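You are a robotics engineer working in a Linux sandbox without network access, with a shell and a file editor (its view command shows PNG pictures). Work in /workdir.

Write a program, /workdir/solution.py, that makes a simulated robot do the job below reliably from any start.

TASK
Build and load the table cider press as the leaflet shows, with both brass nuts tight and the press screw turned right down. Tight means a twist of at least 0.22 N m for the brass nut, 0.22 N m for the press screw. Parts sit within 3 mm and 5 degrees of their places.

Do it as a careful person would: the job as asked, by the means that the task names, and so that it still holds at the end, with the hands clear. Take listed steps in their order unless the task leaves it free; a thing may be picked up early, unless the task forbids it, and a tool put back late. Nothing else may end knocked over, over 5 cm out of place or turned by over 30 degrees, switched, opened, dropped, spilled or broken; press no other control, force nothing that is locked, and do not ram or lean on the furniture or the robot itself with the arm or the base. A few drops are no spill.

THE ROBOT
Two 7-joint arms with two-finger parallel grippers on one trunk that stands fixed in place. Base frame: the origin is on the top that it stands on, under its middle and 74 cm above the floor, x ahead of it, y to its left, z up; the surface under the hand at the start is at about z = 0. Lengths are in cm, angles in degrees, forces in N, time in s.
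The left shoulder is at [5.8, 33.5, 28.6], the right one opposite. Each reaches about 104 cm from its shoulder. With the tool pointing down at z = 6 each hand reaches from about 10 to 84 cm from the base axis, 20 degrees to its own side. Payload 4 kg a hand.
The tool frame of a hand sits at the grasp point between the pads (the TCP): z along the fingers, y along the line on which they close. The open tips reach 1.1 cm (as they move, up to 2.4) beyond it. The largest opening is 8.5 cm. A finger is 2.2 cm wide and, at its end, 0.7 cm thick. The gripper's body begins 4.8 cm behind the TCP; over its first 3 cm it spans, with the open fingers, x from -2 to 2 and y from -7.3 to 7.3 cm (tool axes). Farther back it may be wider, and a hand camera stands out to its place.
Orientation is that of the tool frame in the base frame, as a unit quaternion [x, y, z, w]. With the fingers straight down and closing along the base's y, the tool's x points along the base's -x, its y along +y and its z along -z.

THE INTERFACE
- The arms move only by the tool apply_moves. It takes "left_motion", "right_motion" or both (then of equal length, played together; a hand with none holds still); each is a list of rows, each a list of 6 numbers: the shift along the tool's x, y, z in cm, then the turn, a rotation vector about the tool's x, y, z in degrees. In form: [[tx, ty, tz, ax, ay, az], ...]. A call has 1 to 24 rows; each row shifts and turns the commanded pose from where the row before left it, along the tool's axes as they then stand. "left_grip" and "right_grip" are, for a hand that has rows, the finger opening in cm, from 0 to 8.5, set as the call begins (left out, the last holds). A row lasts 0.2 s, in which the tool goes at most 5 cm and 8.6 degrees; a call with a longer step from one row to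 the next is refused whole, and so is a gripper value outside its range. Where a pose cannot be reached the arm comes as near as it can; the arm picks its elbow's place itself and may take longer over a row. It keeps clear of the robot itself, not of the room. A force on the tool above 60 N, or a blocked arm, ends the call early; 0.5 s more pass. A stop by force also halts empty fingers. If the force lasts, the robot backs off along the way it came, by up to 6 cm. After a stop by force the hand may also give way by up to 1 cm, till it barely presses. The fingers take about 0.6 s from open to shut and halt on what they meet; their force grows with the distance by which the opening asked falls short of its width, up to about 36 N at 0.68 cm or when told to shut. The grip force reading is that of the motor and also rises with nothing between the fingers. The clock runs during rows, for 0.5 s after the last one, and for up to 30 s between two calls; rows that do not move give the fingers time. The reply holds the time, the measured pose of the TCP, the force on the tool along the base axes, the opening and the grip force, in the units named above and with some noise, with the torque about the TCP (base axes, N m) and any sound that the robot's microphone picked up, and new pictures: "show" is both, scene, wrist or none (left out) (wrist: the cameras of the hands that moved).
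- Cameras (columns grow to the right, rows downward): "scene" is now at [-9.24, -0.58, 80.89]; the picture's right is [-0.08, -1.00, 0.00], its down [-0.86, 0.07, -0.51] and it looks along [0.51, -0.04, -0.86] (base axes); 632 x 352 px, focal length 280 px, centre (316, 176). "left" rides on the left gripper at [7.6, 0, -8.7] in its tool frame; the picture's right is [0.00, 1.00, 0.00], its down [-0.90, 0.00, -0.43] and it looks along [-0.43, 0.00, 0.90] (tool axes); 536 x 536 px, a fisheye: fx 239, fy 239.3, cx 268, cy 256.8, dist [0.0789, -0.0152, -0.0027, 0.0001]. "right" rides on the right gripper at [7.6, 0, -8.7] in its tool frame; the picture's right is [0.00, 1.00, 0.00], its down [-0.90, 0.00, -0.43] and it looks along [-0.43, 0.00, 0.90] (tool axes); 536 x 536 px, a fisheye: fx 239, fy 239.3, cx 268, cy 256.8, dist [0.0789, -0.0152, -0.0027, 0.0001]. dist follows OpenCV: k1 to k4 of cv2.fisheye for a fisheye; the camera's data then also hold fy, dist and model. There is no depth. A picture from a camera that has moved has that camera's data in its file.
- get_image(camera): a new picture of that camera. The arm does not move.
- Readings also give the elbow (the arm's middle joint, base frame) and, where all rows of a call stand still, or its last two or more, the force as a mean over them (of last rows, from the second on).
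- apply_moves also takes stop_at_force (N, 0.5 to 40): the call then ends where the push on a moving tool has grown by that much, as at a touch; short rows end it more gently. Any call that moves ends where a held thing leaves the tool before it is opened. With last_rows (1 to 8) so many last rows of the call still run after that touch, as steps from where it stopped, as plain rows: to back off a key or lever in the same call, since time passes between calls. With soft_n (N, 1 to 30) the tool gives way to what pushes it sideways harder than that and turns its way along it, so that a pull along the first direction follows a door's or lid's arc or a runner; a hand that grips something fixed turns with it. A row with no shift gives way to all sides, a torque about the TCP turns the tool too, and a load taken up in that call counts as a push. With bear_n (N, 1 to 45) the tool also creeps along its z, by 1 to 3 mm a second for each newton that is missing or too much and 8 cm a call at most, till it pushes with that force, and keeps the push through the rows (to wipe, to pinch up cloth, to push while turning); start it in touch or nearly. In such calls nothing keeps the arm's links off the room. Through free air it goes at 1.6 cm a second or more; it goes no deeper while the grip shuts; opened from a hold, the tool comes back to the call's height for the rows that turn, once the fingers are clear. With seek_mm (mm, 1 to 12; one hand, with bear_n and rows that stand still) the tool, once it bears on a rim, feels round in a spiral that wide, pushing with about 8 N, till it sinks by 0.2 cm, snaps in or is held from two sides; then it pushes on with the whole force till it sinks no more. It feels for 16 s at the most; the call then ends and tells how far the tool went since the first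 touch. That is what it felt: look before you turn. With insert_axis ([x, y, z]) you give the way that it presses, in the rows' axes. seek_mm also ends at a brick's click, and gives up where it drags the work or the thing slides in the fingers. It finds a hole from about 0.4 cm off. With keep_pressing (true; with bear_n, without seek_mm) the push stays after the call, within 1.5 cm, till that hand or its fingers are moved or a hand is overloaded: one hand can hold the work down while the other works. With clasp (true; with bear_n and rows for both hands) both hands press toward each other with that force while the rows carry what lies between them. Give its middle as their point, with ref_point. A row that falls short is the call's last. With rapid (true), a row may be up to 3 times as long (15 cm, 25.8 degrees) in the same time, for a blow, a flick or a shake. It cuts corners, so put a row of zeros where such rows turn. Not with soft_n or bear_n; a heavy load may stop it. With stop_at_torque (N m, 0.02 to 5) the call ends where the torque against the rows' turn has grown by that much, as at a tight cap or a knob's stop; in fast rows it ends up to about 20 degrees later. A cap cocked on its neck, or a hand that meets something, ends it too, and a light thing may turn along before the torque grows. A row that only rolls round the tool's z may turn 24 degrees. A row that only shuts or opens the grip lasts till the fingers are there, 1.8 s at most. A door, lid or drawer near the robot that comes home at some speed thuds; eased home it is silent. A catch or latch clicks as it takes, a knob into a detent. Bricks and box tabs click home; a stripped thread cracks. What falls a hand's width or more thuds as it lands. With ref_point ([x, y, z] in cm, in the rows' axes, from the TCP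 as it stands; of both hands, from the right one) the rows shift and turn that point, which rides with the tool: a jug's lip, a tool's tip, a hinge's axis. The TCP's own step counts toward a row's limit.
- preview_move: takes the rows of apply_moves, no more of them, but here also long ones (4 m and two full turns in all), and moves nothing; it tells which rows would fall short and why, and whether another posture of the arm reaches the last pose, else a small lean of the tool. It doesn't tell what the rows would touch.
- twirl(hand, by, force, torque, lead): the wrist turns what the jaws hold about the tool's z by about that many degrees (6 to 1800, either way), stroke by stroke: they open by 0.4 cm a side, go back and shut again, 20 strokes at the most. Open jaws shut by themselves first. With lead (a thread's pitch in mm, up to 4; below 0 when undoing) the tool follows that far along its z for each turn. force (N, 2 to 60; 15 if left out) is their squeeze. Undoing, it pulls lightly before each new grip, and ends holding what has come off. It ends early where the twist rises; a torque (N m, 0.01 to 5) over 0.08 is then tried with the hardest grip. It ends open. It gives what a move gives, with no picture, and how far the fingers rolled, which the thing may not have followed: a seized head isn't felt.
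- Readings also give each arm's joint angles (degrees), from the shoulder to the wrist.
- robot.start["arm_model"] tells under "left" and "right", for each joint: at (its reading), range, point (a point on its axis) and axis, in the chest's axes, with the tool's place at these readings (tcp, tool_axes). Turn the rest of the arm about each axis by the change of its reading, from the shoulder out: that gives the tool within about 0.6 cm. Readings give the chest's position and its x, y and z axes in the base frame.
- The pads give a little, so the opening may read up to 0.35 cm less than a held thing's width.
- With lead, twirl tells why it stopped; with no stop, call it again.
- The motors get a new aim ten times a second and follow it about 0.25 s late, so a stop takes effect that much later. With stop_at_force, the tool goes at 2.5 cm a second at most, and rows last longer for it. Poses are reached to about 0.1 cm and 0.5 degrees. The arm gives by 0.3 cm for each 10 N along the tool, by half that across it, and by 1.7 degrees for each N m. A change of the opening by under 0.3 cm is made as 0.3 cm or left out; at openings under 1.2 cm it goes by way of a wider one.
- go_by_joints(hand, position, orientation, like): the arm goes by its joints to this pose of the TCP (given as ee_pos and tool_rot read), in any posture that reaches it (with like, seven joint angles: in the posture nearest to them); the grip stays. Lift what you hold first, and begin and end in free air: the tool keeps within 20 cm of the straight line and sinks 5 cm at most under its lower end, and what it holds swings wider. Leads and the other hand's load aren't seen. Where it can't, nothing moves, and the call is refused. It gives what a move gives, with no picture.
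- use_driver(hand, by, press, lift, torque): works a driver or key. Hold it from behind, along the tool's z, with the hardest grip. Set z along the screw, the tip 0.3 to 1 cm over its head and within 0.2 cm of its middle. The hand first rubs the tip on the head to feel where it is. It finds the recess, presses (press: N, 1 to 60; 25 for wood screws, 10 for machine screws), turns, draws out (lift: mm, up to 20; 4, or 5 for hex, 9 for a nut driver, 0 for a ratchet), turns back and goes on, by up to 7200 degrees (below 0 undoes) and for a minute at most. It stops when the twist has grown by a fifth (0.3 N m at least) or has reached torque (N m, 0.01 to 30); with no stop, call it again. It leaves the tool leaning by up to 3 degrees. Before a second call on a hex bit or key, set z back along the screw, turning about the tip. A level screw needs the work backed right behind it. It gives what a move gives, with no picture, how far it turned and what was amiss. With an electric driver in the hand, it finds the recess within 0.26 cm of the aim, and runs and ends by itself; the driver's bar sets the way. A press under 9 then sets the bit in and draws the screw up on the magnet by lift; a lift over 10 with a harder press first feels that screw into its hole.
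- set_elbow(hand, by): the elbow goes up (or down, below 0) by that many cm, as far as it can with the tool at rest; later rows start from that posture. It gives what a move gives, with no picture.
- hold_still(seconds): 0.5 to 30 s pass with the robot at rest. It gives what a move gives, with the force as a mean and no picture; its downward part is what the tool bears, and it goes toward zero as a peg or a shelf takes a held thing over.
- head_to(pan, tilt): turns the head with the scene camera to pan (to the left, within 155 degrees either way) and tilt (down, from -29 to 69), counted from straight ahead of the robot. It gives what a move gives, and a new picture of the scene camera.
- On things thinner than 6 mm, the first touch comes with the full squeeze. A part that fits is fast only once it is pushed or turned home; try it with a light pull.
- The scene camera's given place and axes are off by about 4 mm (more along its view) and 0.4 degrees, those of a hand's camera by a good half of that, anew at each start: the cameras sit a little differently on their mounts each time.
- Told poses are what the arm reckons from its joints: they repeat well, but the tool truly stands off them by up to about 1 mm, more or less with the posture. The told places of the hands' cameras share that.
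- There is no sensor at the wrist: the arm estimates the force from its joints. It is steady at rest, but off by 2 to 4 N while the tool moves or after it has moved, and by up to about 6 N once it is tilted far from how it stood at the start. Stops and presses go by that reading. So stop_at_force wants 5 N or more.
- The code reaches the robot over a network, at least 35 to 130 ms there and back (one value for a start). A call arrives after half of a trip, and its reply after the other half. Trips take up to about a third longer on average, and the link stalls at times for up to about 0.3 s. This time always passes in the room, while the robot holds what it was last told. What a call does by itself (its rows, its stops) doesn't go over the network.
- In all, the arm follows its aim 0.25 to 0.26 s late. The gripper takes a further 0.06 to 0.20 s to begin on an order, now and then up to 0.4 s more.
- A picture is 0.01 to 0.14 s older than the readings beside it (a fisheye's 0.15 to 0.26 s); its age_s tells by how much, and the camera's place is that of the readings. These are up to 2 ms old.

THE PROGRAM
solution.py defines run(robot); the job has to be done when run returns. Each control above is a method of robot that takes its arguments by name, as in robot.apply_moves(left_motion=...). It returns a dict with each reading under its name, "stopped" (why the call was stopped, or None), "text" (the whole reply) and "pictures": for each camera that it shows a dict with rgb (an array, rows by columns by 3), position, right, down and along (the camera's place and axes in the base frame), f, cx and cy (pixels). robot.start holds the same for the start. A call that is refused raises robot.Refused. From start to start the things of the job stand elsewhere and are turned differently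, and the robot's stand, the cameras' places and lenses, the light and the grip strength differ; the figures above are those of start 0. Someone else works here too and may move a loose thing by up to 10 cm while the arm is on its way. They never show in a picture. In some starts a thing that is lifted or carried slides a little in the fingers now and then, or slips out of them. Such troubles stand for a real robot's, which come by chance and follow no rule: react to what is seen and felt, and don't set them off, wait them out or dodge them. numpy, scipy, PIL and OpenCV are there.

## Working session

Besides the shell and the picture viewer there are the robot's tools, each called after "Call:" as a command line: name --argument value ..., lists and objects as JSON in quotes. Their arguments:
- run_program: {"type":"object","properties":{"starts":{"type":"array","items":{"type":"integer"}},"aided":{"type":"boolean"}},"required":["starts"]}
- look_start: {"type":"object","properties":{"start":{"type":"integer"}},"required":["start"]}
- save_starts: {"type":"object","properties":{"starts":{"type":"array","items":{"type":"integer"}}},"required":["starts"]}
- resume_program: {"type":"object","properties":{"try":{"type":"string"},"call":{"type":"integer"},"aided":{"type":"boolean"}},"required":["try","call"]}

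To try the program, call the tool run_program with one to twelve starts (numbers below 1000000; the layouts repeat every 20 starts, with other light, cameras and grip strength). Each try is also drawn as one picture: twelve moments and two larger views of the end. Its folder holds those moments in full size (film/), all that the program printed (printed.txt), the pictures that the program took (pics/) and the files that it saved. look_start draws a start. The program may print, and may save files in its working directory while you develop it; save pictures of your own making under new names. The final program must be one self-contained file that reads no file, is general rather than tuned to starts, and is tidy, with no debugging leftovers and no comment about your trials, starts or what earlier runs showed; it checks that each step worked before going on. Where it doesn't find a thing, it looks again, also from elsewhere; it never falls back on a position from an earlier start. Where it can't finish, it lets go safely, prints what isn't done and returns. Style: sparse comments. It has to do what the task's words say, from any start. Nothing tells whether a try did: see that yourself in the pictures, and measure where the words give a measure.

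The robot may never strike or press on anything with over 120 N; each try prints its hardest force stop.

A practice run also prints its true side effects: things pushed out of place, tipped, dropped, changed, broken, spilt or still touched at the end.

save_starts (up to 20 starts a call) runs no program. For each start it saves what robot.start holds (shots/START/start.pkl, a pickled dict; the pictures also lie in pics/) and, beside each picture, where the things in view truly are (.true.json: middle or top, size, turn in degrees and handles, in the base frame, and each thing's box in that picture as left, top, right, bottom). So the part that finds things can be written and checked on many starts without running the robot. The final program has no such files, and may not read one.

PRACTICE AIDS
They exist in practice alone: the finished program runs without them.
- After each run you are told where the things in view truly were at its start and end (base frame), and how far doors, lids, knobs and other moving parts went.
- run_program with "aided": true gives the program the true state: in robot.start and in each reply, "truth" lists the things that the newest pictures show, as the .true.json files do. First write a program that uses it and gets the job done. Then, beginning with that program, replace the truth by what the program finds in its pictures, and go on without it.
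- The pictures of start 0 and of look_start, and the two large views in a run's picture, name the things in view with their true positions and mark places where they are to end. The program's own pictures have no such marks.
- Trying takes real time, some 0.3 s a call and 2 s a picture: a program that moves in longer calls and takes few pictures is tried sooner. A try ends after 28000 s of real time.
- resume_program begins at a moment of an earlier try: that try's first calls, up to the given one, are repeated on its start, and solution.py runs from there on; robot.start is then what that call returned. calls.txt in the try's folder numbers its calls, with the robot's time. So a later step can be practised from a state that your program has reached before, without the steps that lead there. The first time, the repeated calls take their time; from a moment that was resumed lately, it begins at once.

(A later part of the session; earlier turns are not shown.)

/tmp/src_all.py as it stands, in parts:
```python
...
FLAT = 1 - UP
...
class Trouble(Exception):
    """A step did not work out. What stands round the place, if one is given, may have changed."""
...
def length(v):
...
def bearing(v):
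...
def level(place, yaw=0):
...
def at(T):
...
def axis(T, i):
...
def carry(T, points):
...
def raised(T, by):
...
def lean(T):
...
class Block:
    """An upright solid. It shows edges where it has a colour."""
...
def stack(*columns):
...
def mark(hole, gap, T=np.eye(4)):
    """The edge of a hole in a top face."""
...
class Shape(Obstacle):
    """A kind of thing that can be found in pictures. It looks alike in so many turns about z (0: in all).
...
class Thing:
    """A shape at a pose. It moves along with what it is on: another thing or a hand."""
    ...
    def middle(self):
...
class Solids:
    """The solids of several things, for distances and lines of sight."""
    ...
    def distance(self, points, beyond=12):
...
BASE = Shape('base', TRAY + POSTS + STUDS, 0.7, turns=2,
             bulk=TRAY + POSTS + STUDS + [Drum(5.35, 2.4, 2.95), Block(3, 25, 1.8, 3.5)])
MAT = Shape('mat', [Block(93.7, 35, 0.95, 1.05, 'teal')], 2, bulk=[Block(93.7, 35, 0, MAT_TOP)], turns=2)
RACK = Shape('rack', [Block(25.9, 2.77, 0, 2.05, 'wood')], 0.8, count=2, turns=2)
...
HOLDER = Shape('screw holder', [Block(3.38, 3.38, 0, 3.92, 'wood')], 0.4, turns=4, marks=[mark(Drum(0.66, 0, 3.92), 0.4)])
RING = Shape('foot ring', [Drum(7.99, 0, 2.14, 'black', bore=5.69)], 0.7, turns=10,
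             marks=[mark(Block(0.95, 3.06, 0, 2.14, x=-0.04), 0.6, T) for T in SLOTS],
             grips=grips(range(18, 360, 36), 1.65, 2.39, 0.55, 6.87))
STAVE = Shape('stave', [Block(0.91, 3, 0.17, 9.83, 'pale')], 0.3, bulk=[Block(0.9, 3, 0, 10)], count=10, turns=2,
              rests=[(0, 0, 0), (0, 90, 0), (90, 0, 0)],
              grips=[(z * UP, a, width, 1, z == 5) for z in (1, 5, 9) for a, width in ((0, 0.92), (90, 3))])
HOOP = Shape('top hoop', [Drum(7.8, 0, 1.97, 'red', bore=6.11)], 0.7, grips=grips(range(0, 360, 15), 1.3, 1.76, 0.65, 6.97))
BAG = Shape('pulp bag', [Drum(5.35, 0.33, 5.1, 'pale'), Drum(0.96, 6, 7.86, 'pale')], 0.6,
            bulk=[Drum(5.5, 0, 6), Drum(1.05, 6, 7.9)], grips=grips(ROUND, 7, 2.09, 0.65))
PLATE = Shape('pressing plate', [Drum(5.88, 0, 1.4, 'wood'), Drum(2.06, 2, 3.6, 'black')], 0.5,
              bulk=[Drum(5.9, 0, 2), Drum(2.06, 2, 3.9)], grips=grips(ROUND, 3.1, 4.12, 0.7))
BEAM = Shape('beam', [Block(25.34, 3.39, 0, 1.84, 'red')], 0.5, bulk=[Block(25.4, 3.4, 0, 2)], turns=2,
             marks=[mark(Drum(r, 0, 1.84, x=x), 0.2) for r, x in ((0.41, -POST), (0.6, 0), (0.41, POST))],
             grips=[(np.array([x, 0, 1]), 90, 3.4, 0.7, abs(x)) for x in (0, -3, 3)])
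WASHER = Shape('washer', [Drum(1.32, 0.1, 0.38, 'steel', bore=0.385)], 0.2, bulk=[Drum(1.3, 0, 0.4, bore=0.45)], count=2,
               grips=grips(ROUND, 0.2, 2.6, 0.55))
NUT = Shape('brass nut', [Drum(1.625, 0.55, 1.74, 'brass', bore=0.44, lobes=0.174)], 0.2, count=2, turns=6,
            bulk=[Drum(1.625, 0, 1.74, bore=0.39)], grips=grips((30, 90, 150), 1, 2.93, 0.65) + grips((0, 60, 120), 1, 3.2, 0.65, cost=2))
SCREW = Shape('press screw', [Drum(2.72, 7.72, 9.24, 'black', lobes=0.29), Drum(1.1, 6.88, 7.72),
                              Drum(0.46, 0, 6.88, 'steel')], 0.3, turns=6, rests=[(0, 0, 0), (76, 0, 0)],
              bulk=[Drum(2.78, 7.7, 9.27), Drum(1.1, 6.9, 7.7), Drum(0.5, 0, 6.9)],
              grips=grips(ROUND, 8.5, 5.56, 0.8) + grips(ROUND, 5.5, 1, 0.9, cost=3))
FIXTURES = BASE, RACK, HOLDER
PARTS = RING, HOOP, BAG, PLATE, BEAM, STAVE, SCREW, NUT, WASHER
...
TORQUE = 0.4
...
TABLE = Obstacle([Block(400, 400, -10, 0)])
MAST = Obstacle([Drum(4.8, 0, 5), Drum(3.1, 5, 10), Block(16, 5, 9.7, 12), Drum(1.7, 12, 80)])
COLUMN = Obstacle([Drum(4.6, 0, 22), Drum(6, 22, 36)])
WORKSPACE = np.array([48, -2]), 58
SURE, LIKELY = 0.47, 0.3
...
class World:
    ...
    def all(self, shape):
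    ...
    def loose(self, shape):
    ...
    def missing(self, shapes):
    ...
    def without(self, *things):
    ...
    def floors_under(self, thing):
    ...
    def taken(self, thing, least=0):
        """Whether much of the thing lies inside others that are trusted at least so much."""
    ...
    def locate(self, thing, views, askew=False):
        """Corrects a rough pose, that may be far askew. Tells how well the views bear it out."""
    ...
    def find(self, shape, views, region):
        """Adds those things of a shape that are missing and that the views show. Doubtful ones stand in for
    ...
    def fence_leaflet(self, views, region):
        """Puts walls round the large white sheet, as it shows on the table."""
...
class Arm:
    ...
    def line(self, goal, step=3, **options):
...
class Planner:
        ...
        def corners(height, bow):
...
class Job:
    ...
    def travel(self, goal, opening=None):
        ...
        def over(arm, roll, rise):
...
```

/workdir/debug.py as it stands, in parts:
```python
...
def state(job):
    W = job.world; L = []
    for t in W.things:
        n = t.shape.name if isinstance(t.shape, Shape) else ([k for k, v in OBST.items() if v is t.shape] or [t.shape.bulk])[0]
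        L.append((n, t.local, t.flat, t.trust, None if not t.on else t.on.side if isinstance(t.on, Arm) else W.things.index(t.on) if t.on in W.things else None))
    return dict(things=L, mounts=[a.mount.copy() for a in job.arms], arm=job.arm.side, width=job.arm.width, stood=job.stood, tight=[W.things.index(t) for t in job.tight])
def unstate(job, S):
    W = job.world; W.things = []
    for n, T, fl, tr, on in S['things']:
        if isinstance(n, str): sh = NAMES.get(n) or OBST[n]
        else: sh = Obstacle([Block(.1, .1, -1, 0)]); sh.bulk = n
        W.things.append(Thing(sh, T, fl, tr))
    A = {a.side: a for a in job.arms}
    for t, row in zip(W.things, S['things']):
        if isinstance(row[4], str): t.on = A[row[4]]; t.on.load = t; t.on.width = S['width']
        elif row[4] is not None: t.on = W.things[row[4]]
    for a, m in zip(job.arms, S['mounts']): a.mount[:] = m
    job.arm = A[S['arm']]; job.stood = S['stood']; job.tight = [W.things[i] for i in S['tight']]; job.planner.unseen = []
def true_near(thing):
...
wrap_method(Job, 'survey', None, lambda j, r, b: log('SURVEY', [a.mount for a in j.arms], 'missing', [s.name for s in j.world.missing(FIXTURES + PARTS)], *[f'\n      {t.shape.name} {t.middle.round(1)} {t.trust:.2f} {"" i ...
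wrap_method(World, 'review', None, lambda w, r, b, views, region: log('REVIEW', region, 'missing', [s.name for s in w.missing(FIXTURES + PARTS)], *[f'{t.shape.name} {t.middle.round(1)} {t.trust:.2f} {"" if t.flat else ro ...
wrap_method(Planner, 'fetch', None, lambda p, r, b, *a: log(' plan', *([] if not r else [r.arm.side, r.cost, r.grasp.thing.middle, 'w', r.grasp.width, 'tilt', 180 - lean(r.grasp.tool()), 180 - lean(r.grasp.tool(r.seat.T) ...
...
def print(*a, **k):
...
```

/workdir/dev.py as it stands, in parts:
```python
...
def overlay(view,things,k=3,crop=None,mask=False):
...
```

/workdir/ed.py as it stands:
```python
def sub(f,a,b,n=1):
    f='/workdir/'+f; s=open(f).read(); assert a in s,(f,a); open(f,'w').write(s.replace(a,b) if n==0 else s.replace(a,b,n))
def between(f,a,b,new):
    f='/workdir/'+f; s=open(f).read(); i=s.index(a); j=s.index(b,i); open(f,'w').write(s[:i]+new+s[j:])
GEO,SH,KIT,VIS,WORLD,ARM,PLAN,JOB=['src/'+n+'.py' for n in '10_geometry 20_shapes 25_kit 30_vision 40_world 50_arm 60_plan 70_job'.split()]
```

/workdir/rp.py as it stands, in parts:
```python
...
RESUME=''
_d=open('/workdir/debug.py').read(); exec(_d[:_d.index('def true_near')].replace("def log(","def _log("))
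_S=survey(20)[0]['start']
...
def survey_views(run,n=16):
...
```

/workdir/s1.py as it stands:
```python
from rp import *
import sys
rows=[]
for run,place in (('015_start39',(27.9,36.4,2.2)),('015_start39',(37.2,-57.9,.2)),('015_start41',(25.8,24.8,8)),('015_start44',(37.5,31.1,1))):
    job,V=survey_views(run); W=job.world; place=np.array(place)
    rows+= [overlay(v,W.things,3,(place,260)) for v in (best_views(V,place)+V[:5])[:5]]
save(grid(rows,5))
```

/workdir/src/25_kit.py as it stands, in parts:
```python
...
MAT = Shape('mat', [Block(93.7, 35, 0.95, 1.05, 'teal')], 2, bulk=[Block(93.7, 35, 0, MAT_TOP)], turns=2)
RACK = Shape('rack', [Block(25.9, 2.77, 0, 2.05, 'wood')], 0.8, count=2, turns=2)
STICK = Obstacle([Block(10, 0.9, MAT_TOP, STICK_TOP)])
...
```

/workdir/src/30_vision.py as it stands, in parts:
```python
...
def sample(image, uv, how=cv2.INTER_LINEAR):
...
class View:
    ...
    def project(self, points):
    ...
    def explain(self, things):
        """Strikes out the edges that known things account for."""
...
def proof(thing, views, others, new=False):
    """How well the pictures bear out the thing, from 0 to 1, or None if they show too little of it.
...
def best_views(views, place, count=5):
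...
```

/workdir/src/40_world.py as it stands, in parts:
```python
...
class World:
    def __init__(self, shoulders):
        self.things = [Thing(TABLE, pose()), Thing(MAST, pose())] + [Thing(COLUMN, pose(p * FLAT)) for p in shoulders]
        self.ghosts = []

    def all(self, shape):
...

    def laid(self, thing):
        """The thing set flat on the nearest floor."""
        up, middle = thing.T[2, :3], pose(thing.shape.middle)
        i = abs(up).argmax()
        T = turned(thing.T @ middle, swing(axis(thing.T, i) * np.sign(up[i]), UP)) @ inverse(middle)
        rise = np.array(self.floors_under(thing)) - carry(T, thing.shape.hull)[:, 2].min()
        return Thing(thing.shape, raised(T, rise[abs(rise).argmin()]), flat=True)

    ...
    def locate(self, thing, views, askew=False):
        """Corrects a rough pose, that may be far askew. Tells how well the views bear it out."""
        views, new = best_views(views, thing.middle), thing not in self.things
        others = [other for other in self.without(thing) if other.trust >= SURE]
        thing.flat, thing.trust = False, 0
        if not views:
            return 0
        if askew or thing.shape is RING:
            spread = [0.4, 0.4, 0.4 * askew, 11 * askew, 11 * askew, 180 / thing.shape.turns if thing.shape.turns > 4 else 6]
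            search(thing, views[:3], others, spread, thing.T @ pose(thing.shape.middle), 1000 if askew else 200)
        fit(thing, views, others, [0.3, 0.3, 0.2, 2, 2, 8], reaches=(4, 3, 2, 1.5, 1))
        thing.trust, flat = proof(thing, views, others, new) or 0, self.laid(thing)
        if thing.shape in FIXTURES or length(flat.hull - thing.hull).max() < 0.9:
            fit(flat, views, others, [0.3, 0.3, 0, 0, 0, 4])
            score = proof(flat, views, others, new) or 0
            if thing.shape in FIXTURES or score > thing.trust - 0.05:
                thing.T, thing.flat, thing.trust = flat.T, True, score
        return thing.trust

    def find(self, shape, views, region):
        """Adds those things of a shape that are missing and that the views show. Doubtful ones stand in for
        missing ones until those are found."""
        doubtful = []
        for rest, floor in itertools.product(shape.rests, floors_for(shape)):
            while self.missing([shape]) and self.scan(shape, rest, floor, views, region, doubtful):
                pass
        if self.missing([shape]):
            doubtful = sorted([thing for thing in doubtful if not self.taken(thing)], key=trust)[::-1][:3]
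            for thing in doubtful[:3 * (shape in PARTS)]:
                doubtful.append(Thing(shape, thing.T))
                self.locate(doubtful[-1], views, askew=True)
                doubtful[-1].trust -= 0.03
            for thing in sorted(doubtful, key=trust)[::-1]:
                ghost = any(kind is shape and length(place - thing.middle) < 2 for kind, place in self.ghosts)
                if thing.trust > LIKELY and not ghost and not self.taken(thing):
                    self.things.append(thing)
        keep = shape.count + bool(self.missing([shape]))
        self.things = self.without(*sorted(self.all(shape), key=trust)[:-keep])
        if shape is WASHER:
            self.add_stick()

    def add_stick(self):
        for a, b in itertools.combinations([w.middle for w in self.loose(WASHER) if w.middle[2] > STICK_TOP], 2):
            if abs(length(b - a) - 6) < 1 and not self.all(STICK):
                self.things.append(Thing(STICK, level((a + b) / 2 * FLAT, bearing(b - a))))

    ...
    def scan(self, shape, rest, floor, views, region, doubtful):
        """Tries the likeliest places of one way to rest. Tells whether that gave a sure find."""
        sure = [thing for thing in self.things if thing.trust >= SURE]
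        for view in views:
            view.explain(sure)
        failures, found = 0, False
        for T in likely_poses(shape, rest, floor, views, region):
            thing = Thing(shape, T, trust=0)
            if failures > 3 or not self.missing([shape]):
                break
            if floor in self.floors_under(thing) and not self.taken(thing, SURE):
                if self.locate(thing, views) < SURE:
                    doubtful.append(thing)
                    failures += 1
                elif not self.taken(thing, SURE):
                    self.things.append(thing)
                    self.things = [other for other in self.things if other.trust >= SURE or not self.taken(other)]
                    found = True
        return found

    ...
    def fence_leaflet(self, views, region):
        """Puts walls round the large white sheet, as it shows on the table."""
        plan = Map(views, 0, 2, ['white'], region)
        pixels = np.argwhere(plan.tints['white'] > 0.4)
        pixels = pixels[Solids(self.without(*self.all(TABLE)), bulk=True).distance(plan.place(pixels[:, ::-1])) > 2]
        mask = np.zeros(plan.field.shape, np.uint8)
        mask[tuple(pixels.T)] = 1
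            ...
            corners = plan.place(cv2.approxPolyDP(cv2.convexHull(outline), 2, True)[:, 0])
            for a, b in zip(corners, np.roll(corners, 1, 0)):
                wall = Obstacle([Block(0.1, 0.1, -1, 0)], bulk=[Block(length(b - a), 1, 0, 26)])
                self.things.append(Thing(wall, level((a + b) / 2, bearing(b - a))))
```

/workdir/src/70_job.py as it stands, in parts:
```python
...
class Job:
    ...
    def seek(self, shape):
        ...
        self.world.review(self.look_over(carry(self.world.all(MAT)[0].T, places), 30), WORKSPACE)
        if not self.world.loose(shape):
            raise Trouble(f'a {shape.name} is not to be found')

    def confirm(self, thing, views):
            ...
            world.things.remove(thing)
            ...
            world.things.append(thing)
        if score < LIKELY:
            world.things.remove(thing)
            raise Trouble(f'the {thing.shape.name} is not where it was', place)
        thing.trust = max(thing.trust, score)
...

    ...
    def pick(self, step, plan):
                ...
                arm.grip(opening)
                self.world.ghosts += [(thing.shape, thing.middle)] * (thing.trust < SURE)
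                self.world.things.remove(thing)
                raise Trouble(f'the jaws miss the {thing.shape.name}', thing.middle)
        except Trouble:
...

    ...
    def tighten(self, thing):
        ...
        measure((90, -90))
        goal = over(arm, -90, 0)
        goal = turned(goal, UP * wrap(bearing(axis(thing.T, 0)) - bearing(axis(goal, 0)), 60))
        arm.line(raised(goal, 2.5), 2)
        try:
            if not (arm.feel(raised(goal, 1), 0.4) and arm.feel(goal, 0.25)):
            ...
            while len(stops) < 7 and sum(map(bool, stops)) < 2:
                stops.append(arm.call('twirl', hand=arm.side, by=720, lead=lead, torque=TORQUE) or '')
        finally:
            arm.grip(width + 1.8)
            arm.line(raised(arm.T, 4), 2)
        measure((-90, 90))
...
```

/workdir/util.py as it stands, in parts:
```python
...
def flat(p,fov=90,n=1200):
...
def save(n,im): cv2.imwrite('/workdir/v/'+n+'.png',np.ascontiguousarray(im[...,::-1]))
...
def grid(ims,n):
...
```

View /workdir/v/a.png

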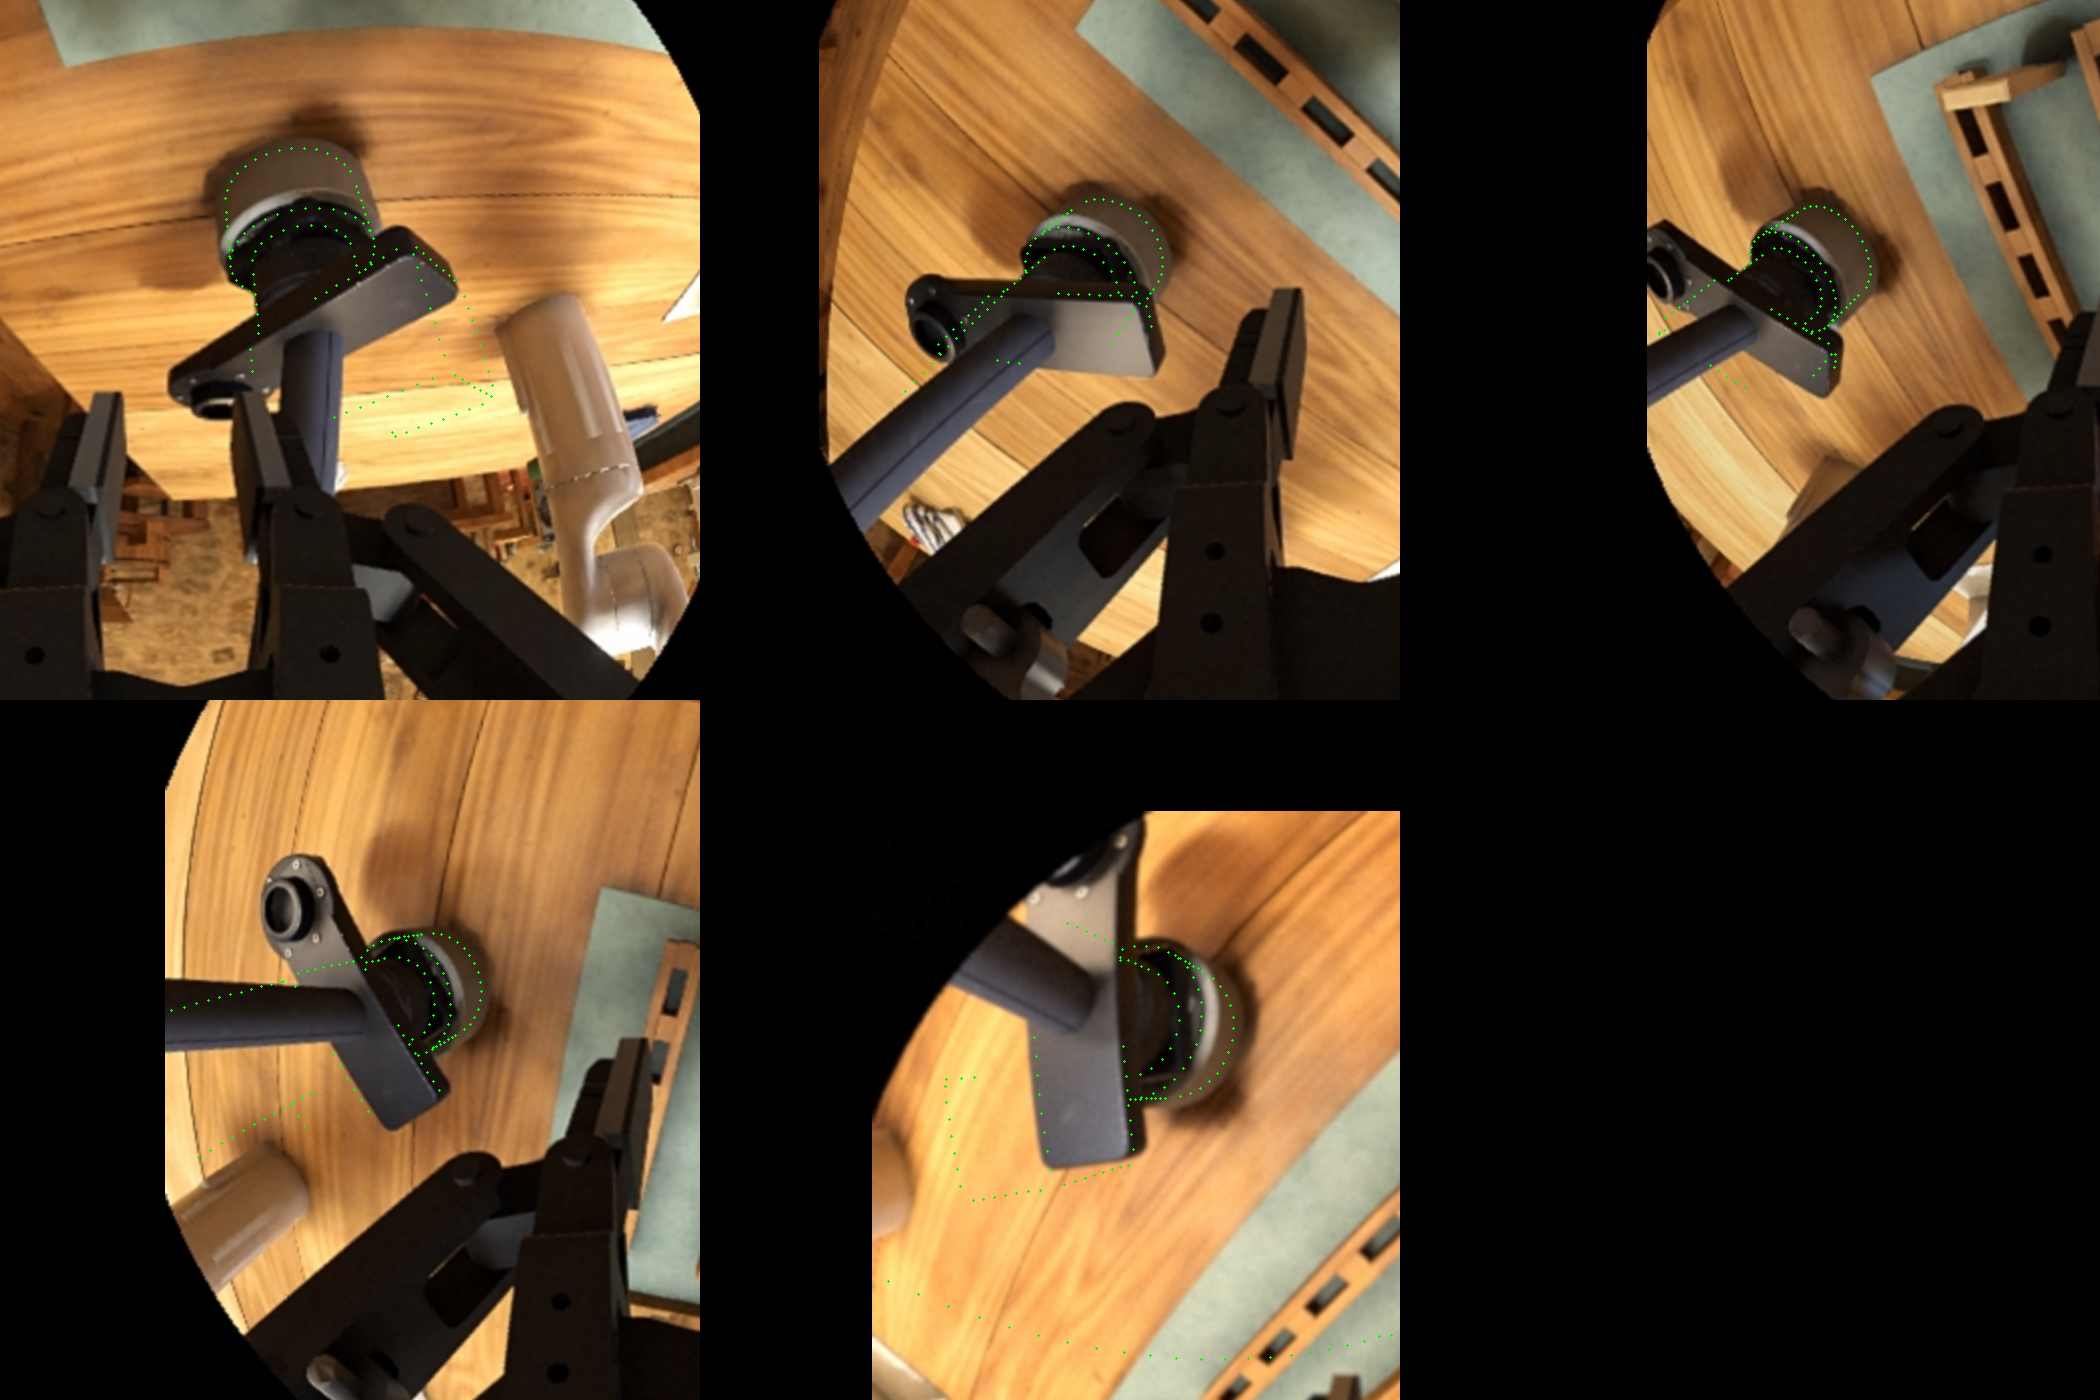

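```bash
cd /workdir; export OMP_NUM_THREADS=1; sed -i "s/save(grid(rows,5))/save('a',grid(rows,5))/" s1.py; python3 s1.py
```

```text
(no output)
```

View /workdir/v/a.png

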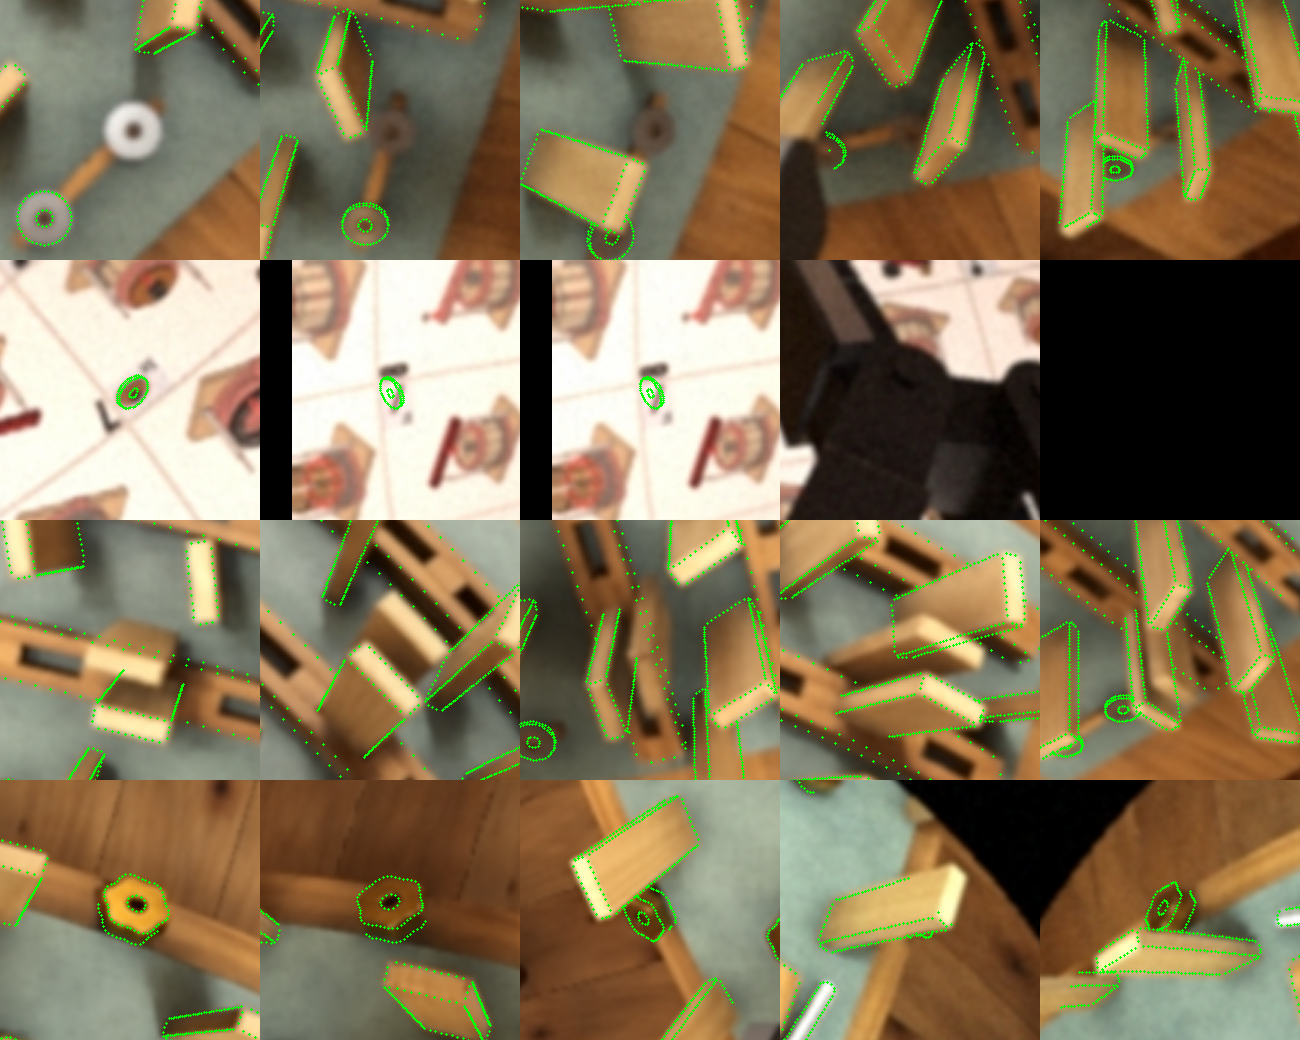

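```bash
cd /workdir; export OMP_NUM_THREADS=1; cat > s2.py <<'E'
from rp import *
import sys
job,V=survey_views('015_start41'); W=job.world
old=World.locate
def loc(s,t,v,askew=False):
    m=t.middle; r=old(s,t,v,askew); print(t.shape.name,m.round(1),'->',t.middle.round(1),round(bearing(axis(t.T,0))),round(r,2),askew); return r
World.locate=loc
W.things=W.without(*W.all(STAVE),*W.all(RACK),*W.all(NUT),*W.all(WASHER),*W.all(SCREW))
for s in RACK,STAVE: W.find(s,V,WORKSPACE)
t=Thing(STAVE,level((25.8,24.8,1.2),44),trust=0); W.locate(t,V); print(W.taken(t))
save('a',grid([overlay(v,W.things+[t],3,(np.array([25,21,2]),640)) for v in best_views(V,np.array([25,21,2]))[:6]],3))
E
python3 s2.py
```

```text
rack [23.7 17.2  2.2] -> [23.5 17.5  2.2] 135 0.5 False
rack [30.2 23.6  2.2] -> [29.9 23.8  2.2] 135 0.49 False
stave [43.8 28.6  6.2] -> [43.8 28.6  6.2] 36 0.61 False
stave [39.6 40.4  6.2] -> [39.7 40.5  6.2] 124 0.68 False
stave [48.2 29.   6.2] -> [48.2 29.   6.2] 106 0.54 False
stave [21.6 23.6  6.2] -> [21.7 23.8  6.2] 156 0.47 False
stave [26.6 18.6  6.2] -> [26.6 18.7  6.2] 157 0.47 False
stave [39.4 18.8  6.2] -> [39.4 18.9  6.2] 124 0.57 False
stave [26.8 27.   6.2] -> [26.8 27.   6.2] 46 0.58 False
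stave [32.6 29.6  6.2] -> [32.7 29.6  6.2] 128 0.69 False
stave [19.2 29.2  6.2] -> [19.3 29.3  6.2] 71 0.55 False
stave [25.8 25.   6.2] -> [25.8 24.9  6.2] 45 0.46 False
stave [23.  18.4  6.2] -> [22.9 18.3  6. ] 45 0.19 False
stave [26.6 18.6  6.2] -> [26.6 18.7  6.2] 157 0.46 False
stave [21.6 23.6  6.2] -> [21.7 23.8  6.2] 156 0.44 False
stave [25.8 25.   6.2] -> [25.8 24.9  6.2] 45 0.45 False
stave [23.  18.4  6.2] -> [22.9 18.3  6. ] 45 0.19 False
stave [ 59.6 -50.6   5. ] -> [ 59.8 -50.6   5. ] 22 0.12 False
stave [ 52.6 -43.    5. ] -> [ 53.2 -43.    5. ] 16 0.17 False
stave [ 66.6 -58.    5. ] -> [ 66.7 -57.9   5. ] 22 0.09 False
stave [ 60.  -51.4   5. ] -> [ 60.1 -51.4   5. ] 20 0.12 False
stave [61.8 17.5  1.7] -> [62.2 18.   1.7] -141 0.18 False
stave [68.7 10.8  1.7] -> [69.2 11.1  1.7] -31 0.22 False
stave [30.4 39.2  1.7] -> [29.9 39.   1.7] -63 0.21 False
stave [59.  20.   1.7] -> [58.9 19.8  1.7] 44 0.11 False
stave [ 54.8 -34.1   0.5] -> [ 55.2 -34.6   0.4] -78 0.13 False
stave [ 67.  -47.    0.5] -> [ 66.9 -47.1   0.4] 41 0.1 False
stave [ 68.7 -48.8   0.5] -> [ 68.5 -48.9   0.4] 137 0.13 False
stave [ 37.8 -26.4   0.5] -> [ 38.  -26.6   0.5] -161 0.21 False
stave [30.9 12.   2.7] -> [30.7 11.7  2. ] 45 0.32 False
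stave [ 71.  -39.    2.7] -> [ 70.6 -38.9   2.7] 46 0.08 False
stave [ 70.8 -40.2   2.7] -> [ 70.9 -40.3   2.7] 45 0.07 False
stave [ 72.  -39.9   2.7] -> [ 71.4 -39.6   2.7] 46 0.07 False
stave [ 60.1 -39.4   1.5] -> [ 60.1 -39.2   1.5] 48 0.1 False
stave [ 57.  -36.8   1.5] -> [ 56.6 -36.9   1.5] 45 0.1 False
stave [ 55.3 -35.1   1.5] -> [ 55.2 -34.8   1.5] 43 0.18 False
stave [ 52.4 -32.    1.5] -> [ 52.6 -32.    1.5] 44 0.11 False
stave [21.7 23.8  6.2] -> [21.7 23.8  6.2] 156 0.44 True
stave [26.6 18.7  6.2] -> [26.6 18.7  6.2] 157 0.47 True
stave [26.6 18.7  6.2] -> [26.6 18.7  6.2] 157 0.47 True
stave [25.8 24.8  6.2] -> [25.8 24.9  6.2] 45 0.45 False
False
```

View /workdir/v/a.png

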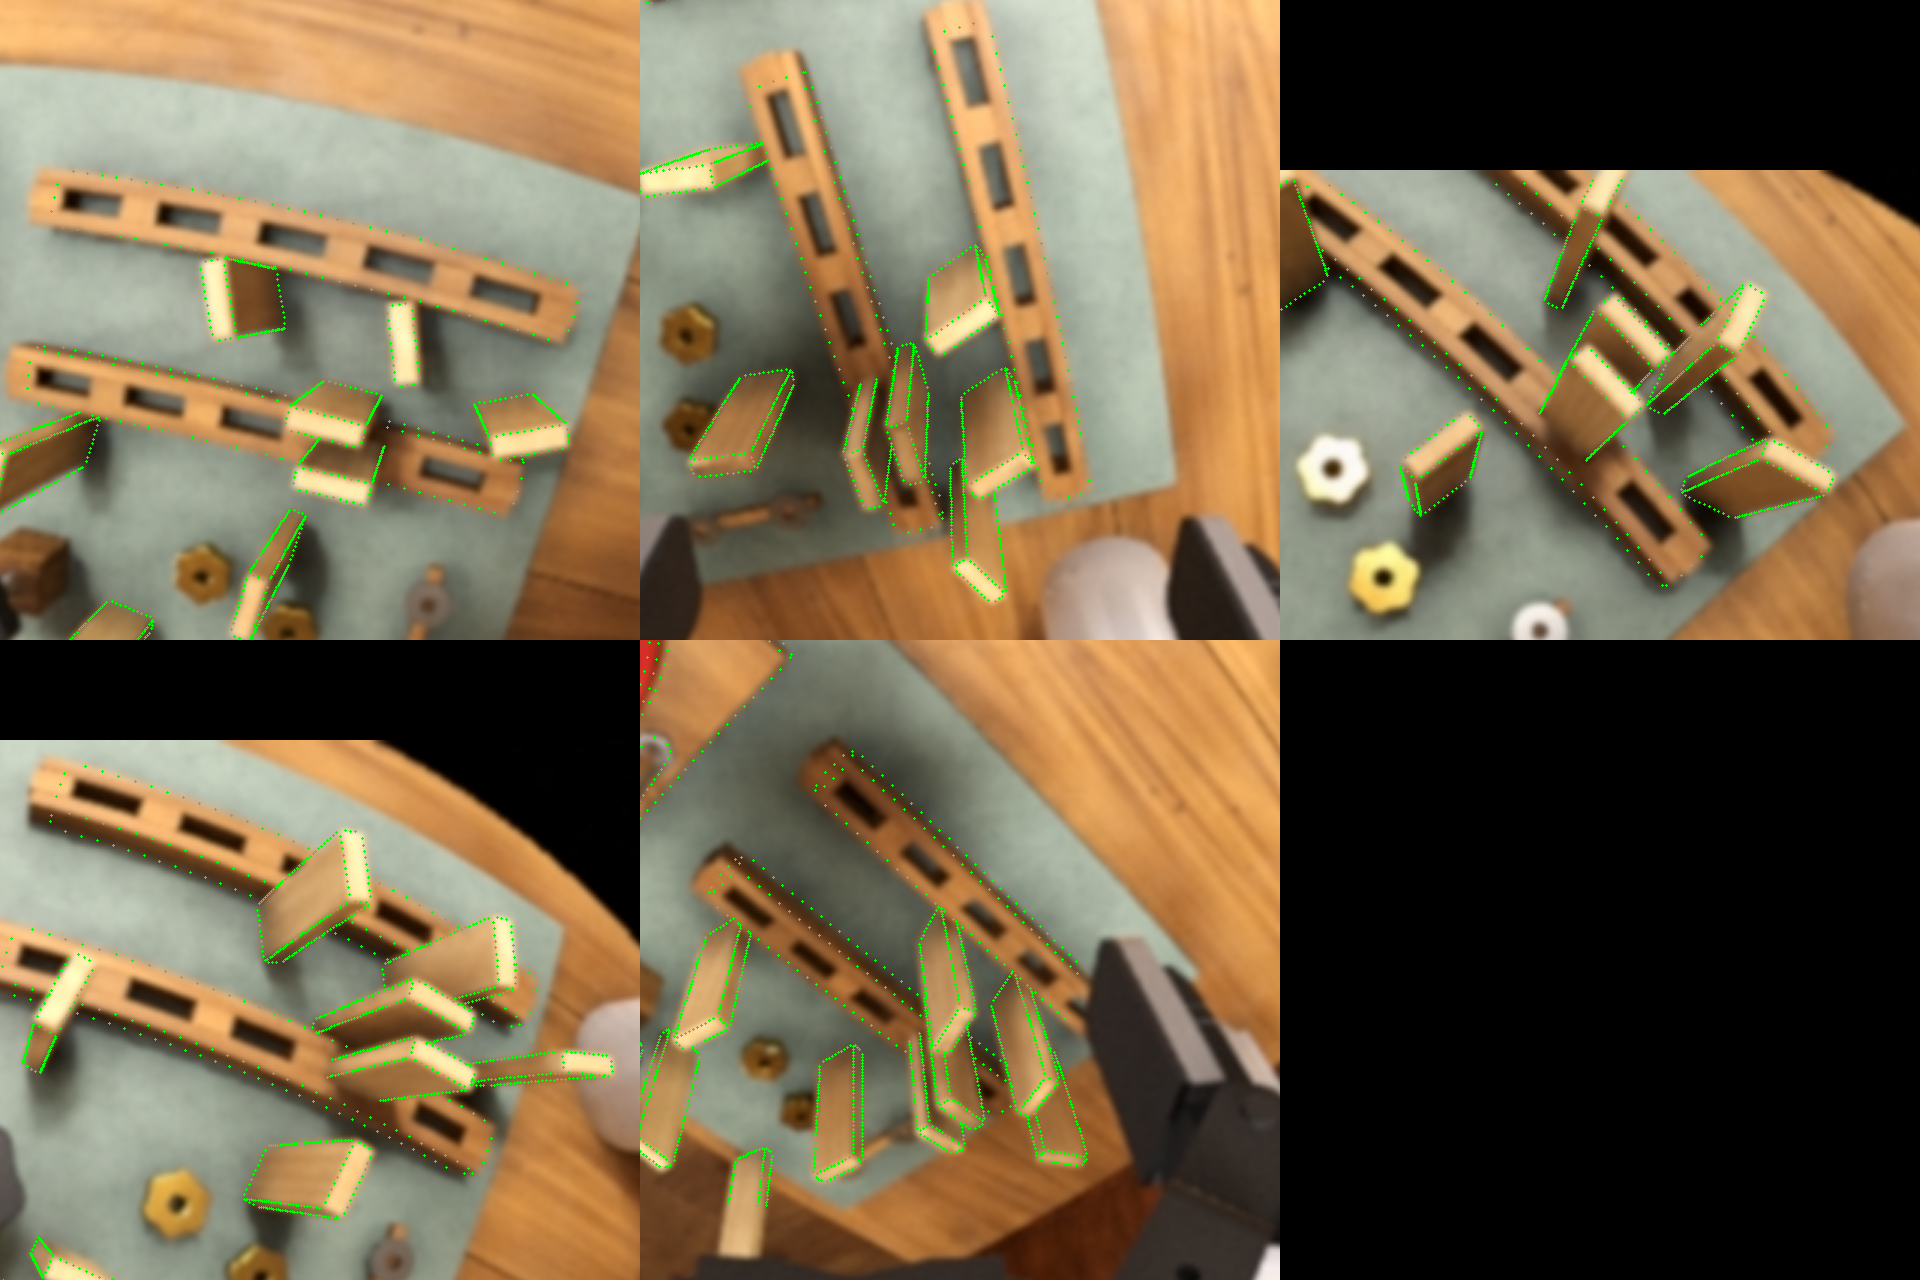

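```bash
cd /workdir; export OMP_NUM_THREADS=1; cat > s3.py <<'E'
from rp import *
ims=[]
for run in '015_start41','015_start44','015_start36':
    job,V=survey_views(run); W=job.world
    for r in W.all(RACK):
        v=best_views(V,r.middle)[0]
        X,Y=np.meshgrid((np.arange(1200)+.5)/40-15,(np.arange(160)+.5)/40-2)
        P=carry(r.T,np.stack([X,Y,0*X+2.05],-1).reshape(-1,3)); im=sample(v.rgb,v.project(P)).reshape(160,1200,3).clip(0,255).astype('u1').copy()
        for x in range(0,1200,40): cv2.line(im,(x,0),(x,12 if x%200 else 30),(255,0,0),1)
        ims.append(im)
save('a',np.vstack(ims))
E
python3 s3.py
```

```text
(no output)
```

View /workdir/v/a.png

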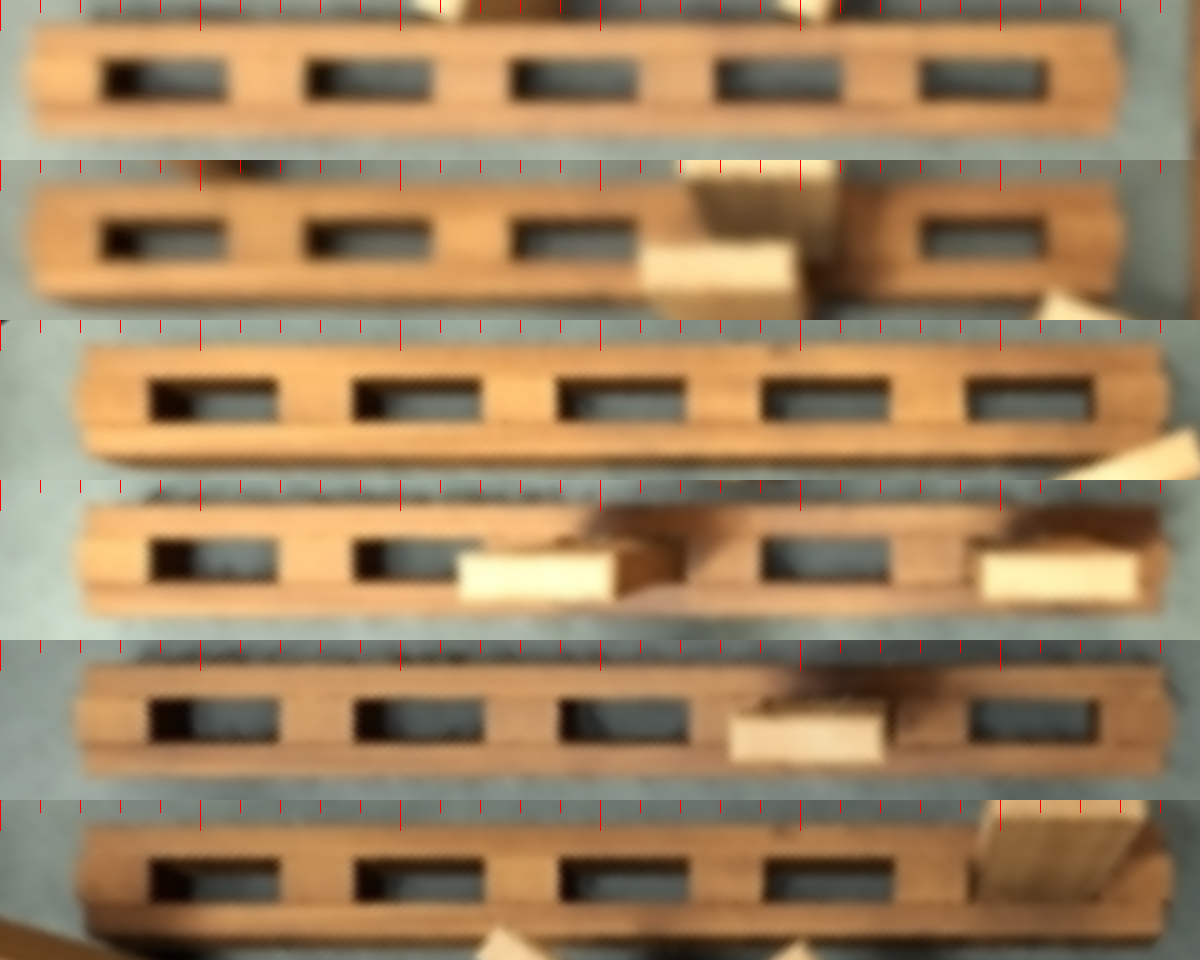

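```bash
cd /workdir; export OMP_NUM_THREADS=1; python3 - <<'E'
from ed import *
sub(KIT,"RACK = Shape('rack', [Block(25.9, 2.77, 0, 2.05, 'wood')], 0.8, count=2, turns=2)",
"""RACK = Shape('rack', [Block(27.1, 2.77, 0, 2.05, 'wood')], 0.8, count=2, turns=2,
             marks=[mark(Block(3.17, 1.05, 0, 2.05, x=5.12 * i), 0.6) for i in range(-2, 3)])""")
sub(WORLD,"        self.ghosts = []\n","        self.misses, self.leaflet = [], np.zeros((1, 2), np.float32)\n")
sub(WORLD,'''    def laid(self, thing):''','''    def credit(self, thing):
        """A find counts for less far from the mat, in the leaflet's drawings and where the hand found nothing."""
        misses = sum(shape is thing.shape and length(place - thing.middle) < 2 for shape, place in self.misses)
        away = Solids(self.all(MAT), bulk=True).distance(thing.middle * FLAT, 40) if self.all(MAT) else 0
        drawn = cv2.pointPolygonTest(self.leaflet, thing.middle[:2].tolist(), False) > 0
        return 0.85 ** misses * np.interp(away, [12, 40], [1, 0.6]) * (not drawn)

    def laid(self, thing):''')
sub(WORLD,'''                thing.T, thing.flat, thing.trust = flat.T, True, score
        return thing.trust''','''                thing.T, thing.flat, thing.trust = flat.T, True, score
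        thing.trust *= self.credit(thing)
        return thing.trust''')
between(WORLD,"        if self.missing([shape]):\n            doubtful","        keep = ",'''        tries = 4 * (shape in PARTS)
        for thing in sorted(doubtful, key=trust)[::-1] * bool(self.missing([shape])):
            if tries and not self.taken(thing):
                tries, other = tries - 1, Thing(shape, thing.T)
                if self.locate(other, views, askew=True) > thing.trust + 0.03:
                    thing = other
            if thing.trust > LIKELY and not self.taken(thing):
                self.things.append(thing)
''')
sub(WORLD,"            if floor in self.floors_under(thing) and not self.taken(thing, SURE):","            if floor in self.floors_under(thing) and self.credit(thing) and not self.taken(thing, SURE):")
sub(WORLD,"[:, 0])\n            for a, b in zip(corners","[:, 0])\n            self.leaflet = corners[:, :2].astype(np.float32)\n            for a, b in zip(corners")
sub(WORLD,'''    def add_stick(self):''','''    def strike(self, thing):
        self.things.remove(thing)
        self.misses.append((thing.shape, thing.middle))

    def add_stick(self):''')
sub(JOB,'''                self.world.ghosts += [(thing.shape, thing.middle)] * (thing.trust < SURE)
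                self.world.things.remove(thing)
''','''                self.world.strike(thing)
''')
sub(JOB,'''        if score < LIKELY:
            world.things.remove(thing)
''','''        if score < LIKELY:
            world.strike(thing)
''')
sub(JOB,'''        if not self.world.loose(shape):
            raise''','''        if not self.world.loose(shape):
            self.world.misses = []
            raise''')
sub(JOB,"goal = over(arm, -90, 0)","goal = over(arm, 0, 0)")
sub(JOB,"        arm.line(raised(goal, 2.5), 2)\n","        self.travel(raised(goal, 2.5))\n")
sub(JOB,'''torque=TORQUE) or '')
''','''torque=TORQUE) or '')
                if length((at(arm.T) - at(goal)) * FLAT) > 0.6:
                    raise Trouble(f'the hand has strayed from the {thing.shape.name}', thing.middle)
''')
sub('debug.py',"tight=[W.things.index(t) for t in job.tight])","tight=[W.things.index(t) for t in job.tight], leaflet=W.leaflet)")
sub('debug.py',"job.planner.unseen = []","job.planner.unseen = []; W.leaflet = S.get('leaflet', W.leaflet)")
E
cat > s4.py <<'E'
from rp import *
import sys
for run in sys.argv[1:]:
    job,V=survey_views(run); W=job.world; t0=time.time()
    W.things=[t for t in W.things if t.shape in (TABLE,MAST,COLUMN,BASE,MAT)]
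    W.fence_leaflet(V,WORKSPACE)
    for shape in RING, HOOP, BAG, PLATE, BEAM, RACK, STAVE, HOLDER, NUT, WASHER, SCREW: W.find(shape,V,WORKSPACE)
    print(run,round(time.time()-t0),'missing',[s.name for s in W.missing(FIXTURES+PARTS)],len(W.all(STAVE)),*[f'{t.shape.name} {t.middle.round(1)} {t.trust:.2f} {"" if t.flat else round(float(lean(t.T)))};' for t in W.things if isinstance(t.shape,Shape) and (t.trust<.52 or not t.flat or t.shape is RACK)])
E
(python3 s4.py 015_start{36,37,38,39} > /tmp/a.txt 2>&1 &); python3 s4.py 015_start{41,44,45,47}; sleep 8; cat /tmp/a.txt
```

```text
015_start41 33 missing ['screw holder', 'stave', 'press screw'] 10 rack [24.  17.   2.2] 0.75 ; rack [30.4 23.4  2.2] 0.74 ; stave [26.6 18.7  6.2] 0.47 ; stave [26.8 27.   6.2] 0.48 ; stave [21.7 23.8  6.2] 0.43 ; stave [25.8 24.9  6.2] 0.43 ; washer [27.9 36.4  2.2] 0.48 ; press screw [46.3 23.   5.8] 0.42 ;
015_start44 34 missing ['stave', 'brass nut'] 10 pressing plate [ 71.2 -47.6   2.9] 0.59 10; rack [23.3 16.5  2.2] 0.85 ; rack [16.9 10.1  2.2] 0.67 ; stave [ 9.7 17.4  6.2] 0.46 ; stave [16.9 10.1  6.2] 0.45 ; brass nut [37.5 31.1  0.9] 0.43 18; press screw [42.3 18.4  2.9] 0.53 74;
015_start45 31 missing [] 10 beam [52.5  7.2  2.4] 0.75 1; rack [23.3 16.1  2.2] 0.74 ; rack [16.9  9.8  2.2] 0.78 ; press screw [36.1 12.8  2.9] 0.59 73;
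015_start47 19 missing ['screw holder'] 10 top hoop [ 86.1 -27.3   2. ] 0.73 7; pressing plate [ 73.3 -45.7   3. ] 0.65 10; rack [23.3 16.3  2.2] 0.84 ; rack [16.9 10.   2.2] 0.79 ; press screw [39.2 16.   5.8] 0.51 ;
015_start36 11 missing ['screw holder'] 10 rack [17.   9.8  2.2] 0.74 ; rack [23.3 16.2  2.2] 0.79 ; stave [16.1 23.4  6.2] 0.49 ; stave [13.4 13.4  6.2] 0.51 ;
015_start37 25 missing ['screw holder', 'stave'] 10 top hoop [ 86.6 -28.    1.9] 0.73 7; rack [23.3 16.3  2.2] 0.82 ; rack [17.   9.9  2.2] 0.71 ; stave [17.   9.9  6.2] 0.43 ; press screw [39.3 16.   5.8] 0.49 ;
015_start38 34 missing ['stave'] 10 rack [26.9 19.8  2.2] 0.89 ; rack [20.5 13.4  2.2] 0.71 ; stave [20.5 13.4  6.2] 0.39 ; press screw [36.9 15.2  3.8] 0.52 90;
015_start39 33 missing ['washer'] 10 rack [24.  16.9  2.2] 0.73 ; rack [30.3 23.3  2.2] 0.75 ; stave [22.7 24.2  6.2] 0.50 ; washer [27.9 36.4  2.2] 0.47 ; washer [63.8 15.5  1.2] 0.30 18; press screw [35.9 21.1  4. ] 0.54 90;
```

```bash
cd /workdir; export OMP_NUM_THREADS=1; cat > s5.py <<'E'
from rp import *
job,V=survey_views('015_start37'); W=job.world
W.things=[t for t in W.things if t.shape is not RACK]
st=W.all(STAVE); W.things=W.without(*st); W.find(RACK,V,WORKSPACE); W.things+=st
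t=min(st,key=lambda t:length(t.middle-[17,9.9,6.2])); vs=best_views(V,t.middle)
for v in vs: v.explain(W.without(t))
for v in vs: print(proof(t,[v],W.without(t)),proof(t,[v],W.without(t),True))
ims=[]
for v in vs:
    v.rgb[v.strange==0]*=(1,.5,1); ims.append(overlay(v,W.things,4,(t.middle,380)))
save('a',grid(ims,5))
E
python3 s5.py
```

```text
0.6326345893739895 0.2675668473120464
0.8420888107340425 0.3756785052207505
0.6136113583942977 0.23516101720459964
0.7612611305786715 0.42785963986126374
0.6647198099247037 0.346745667424277
```

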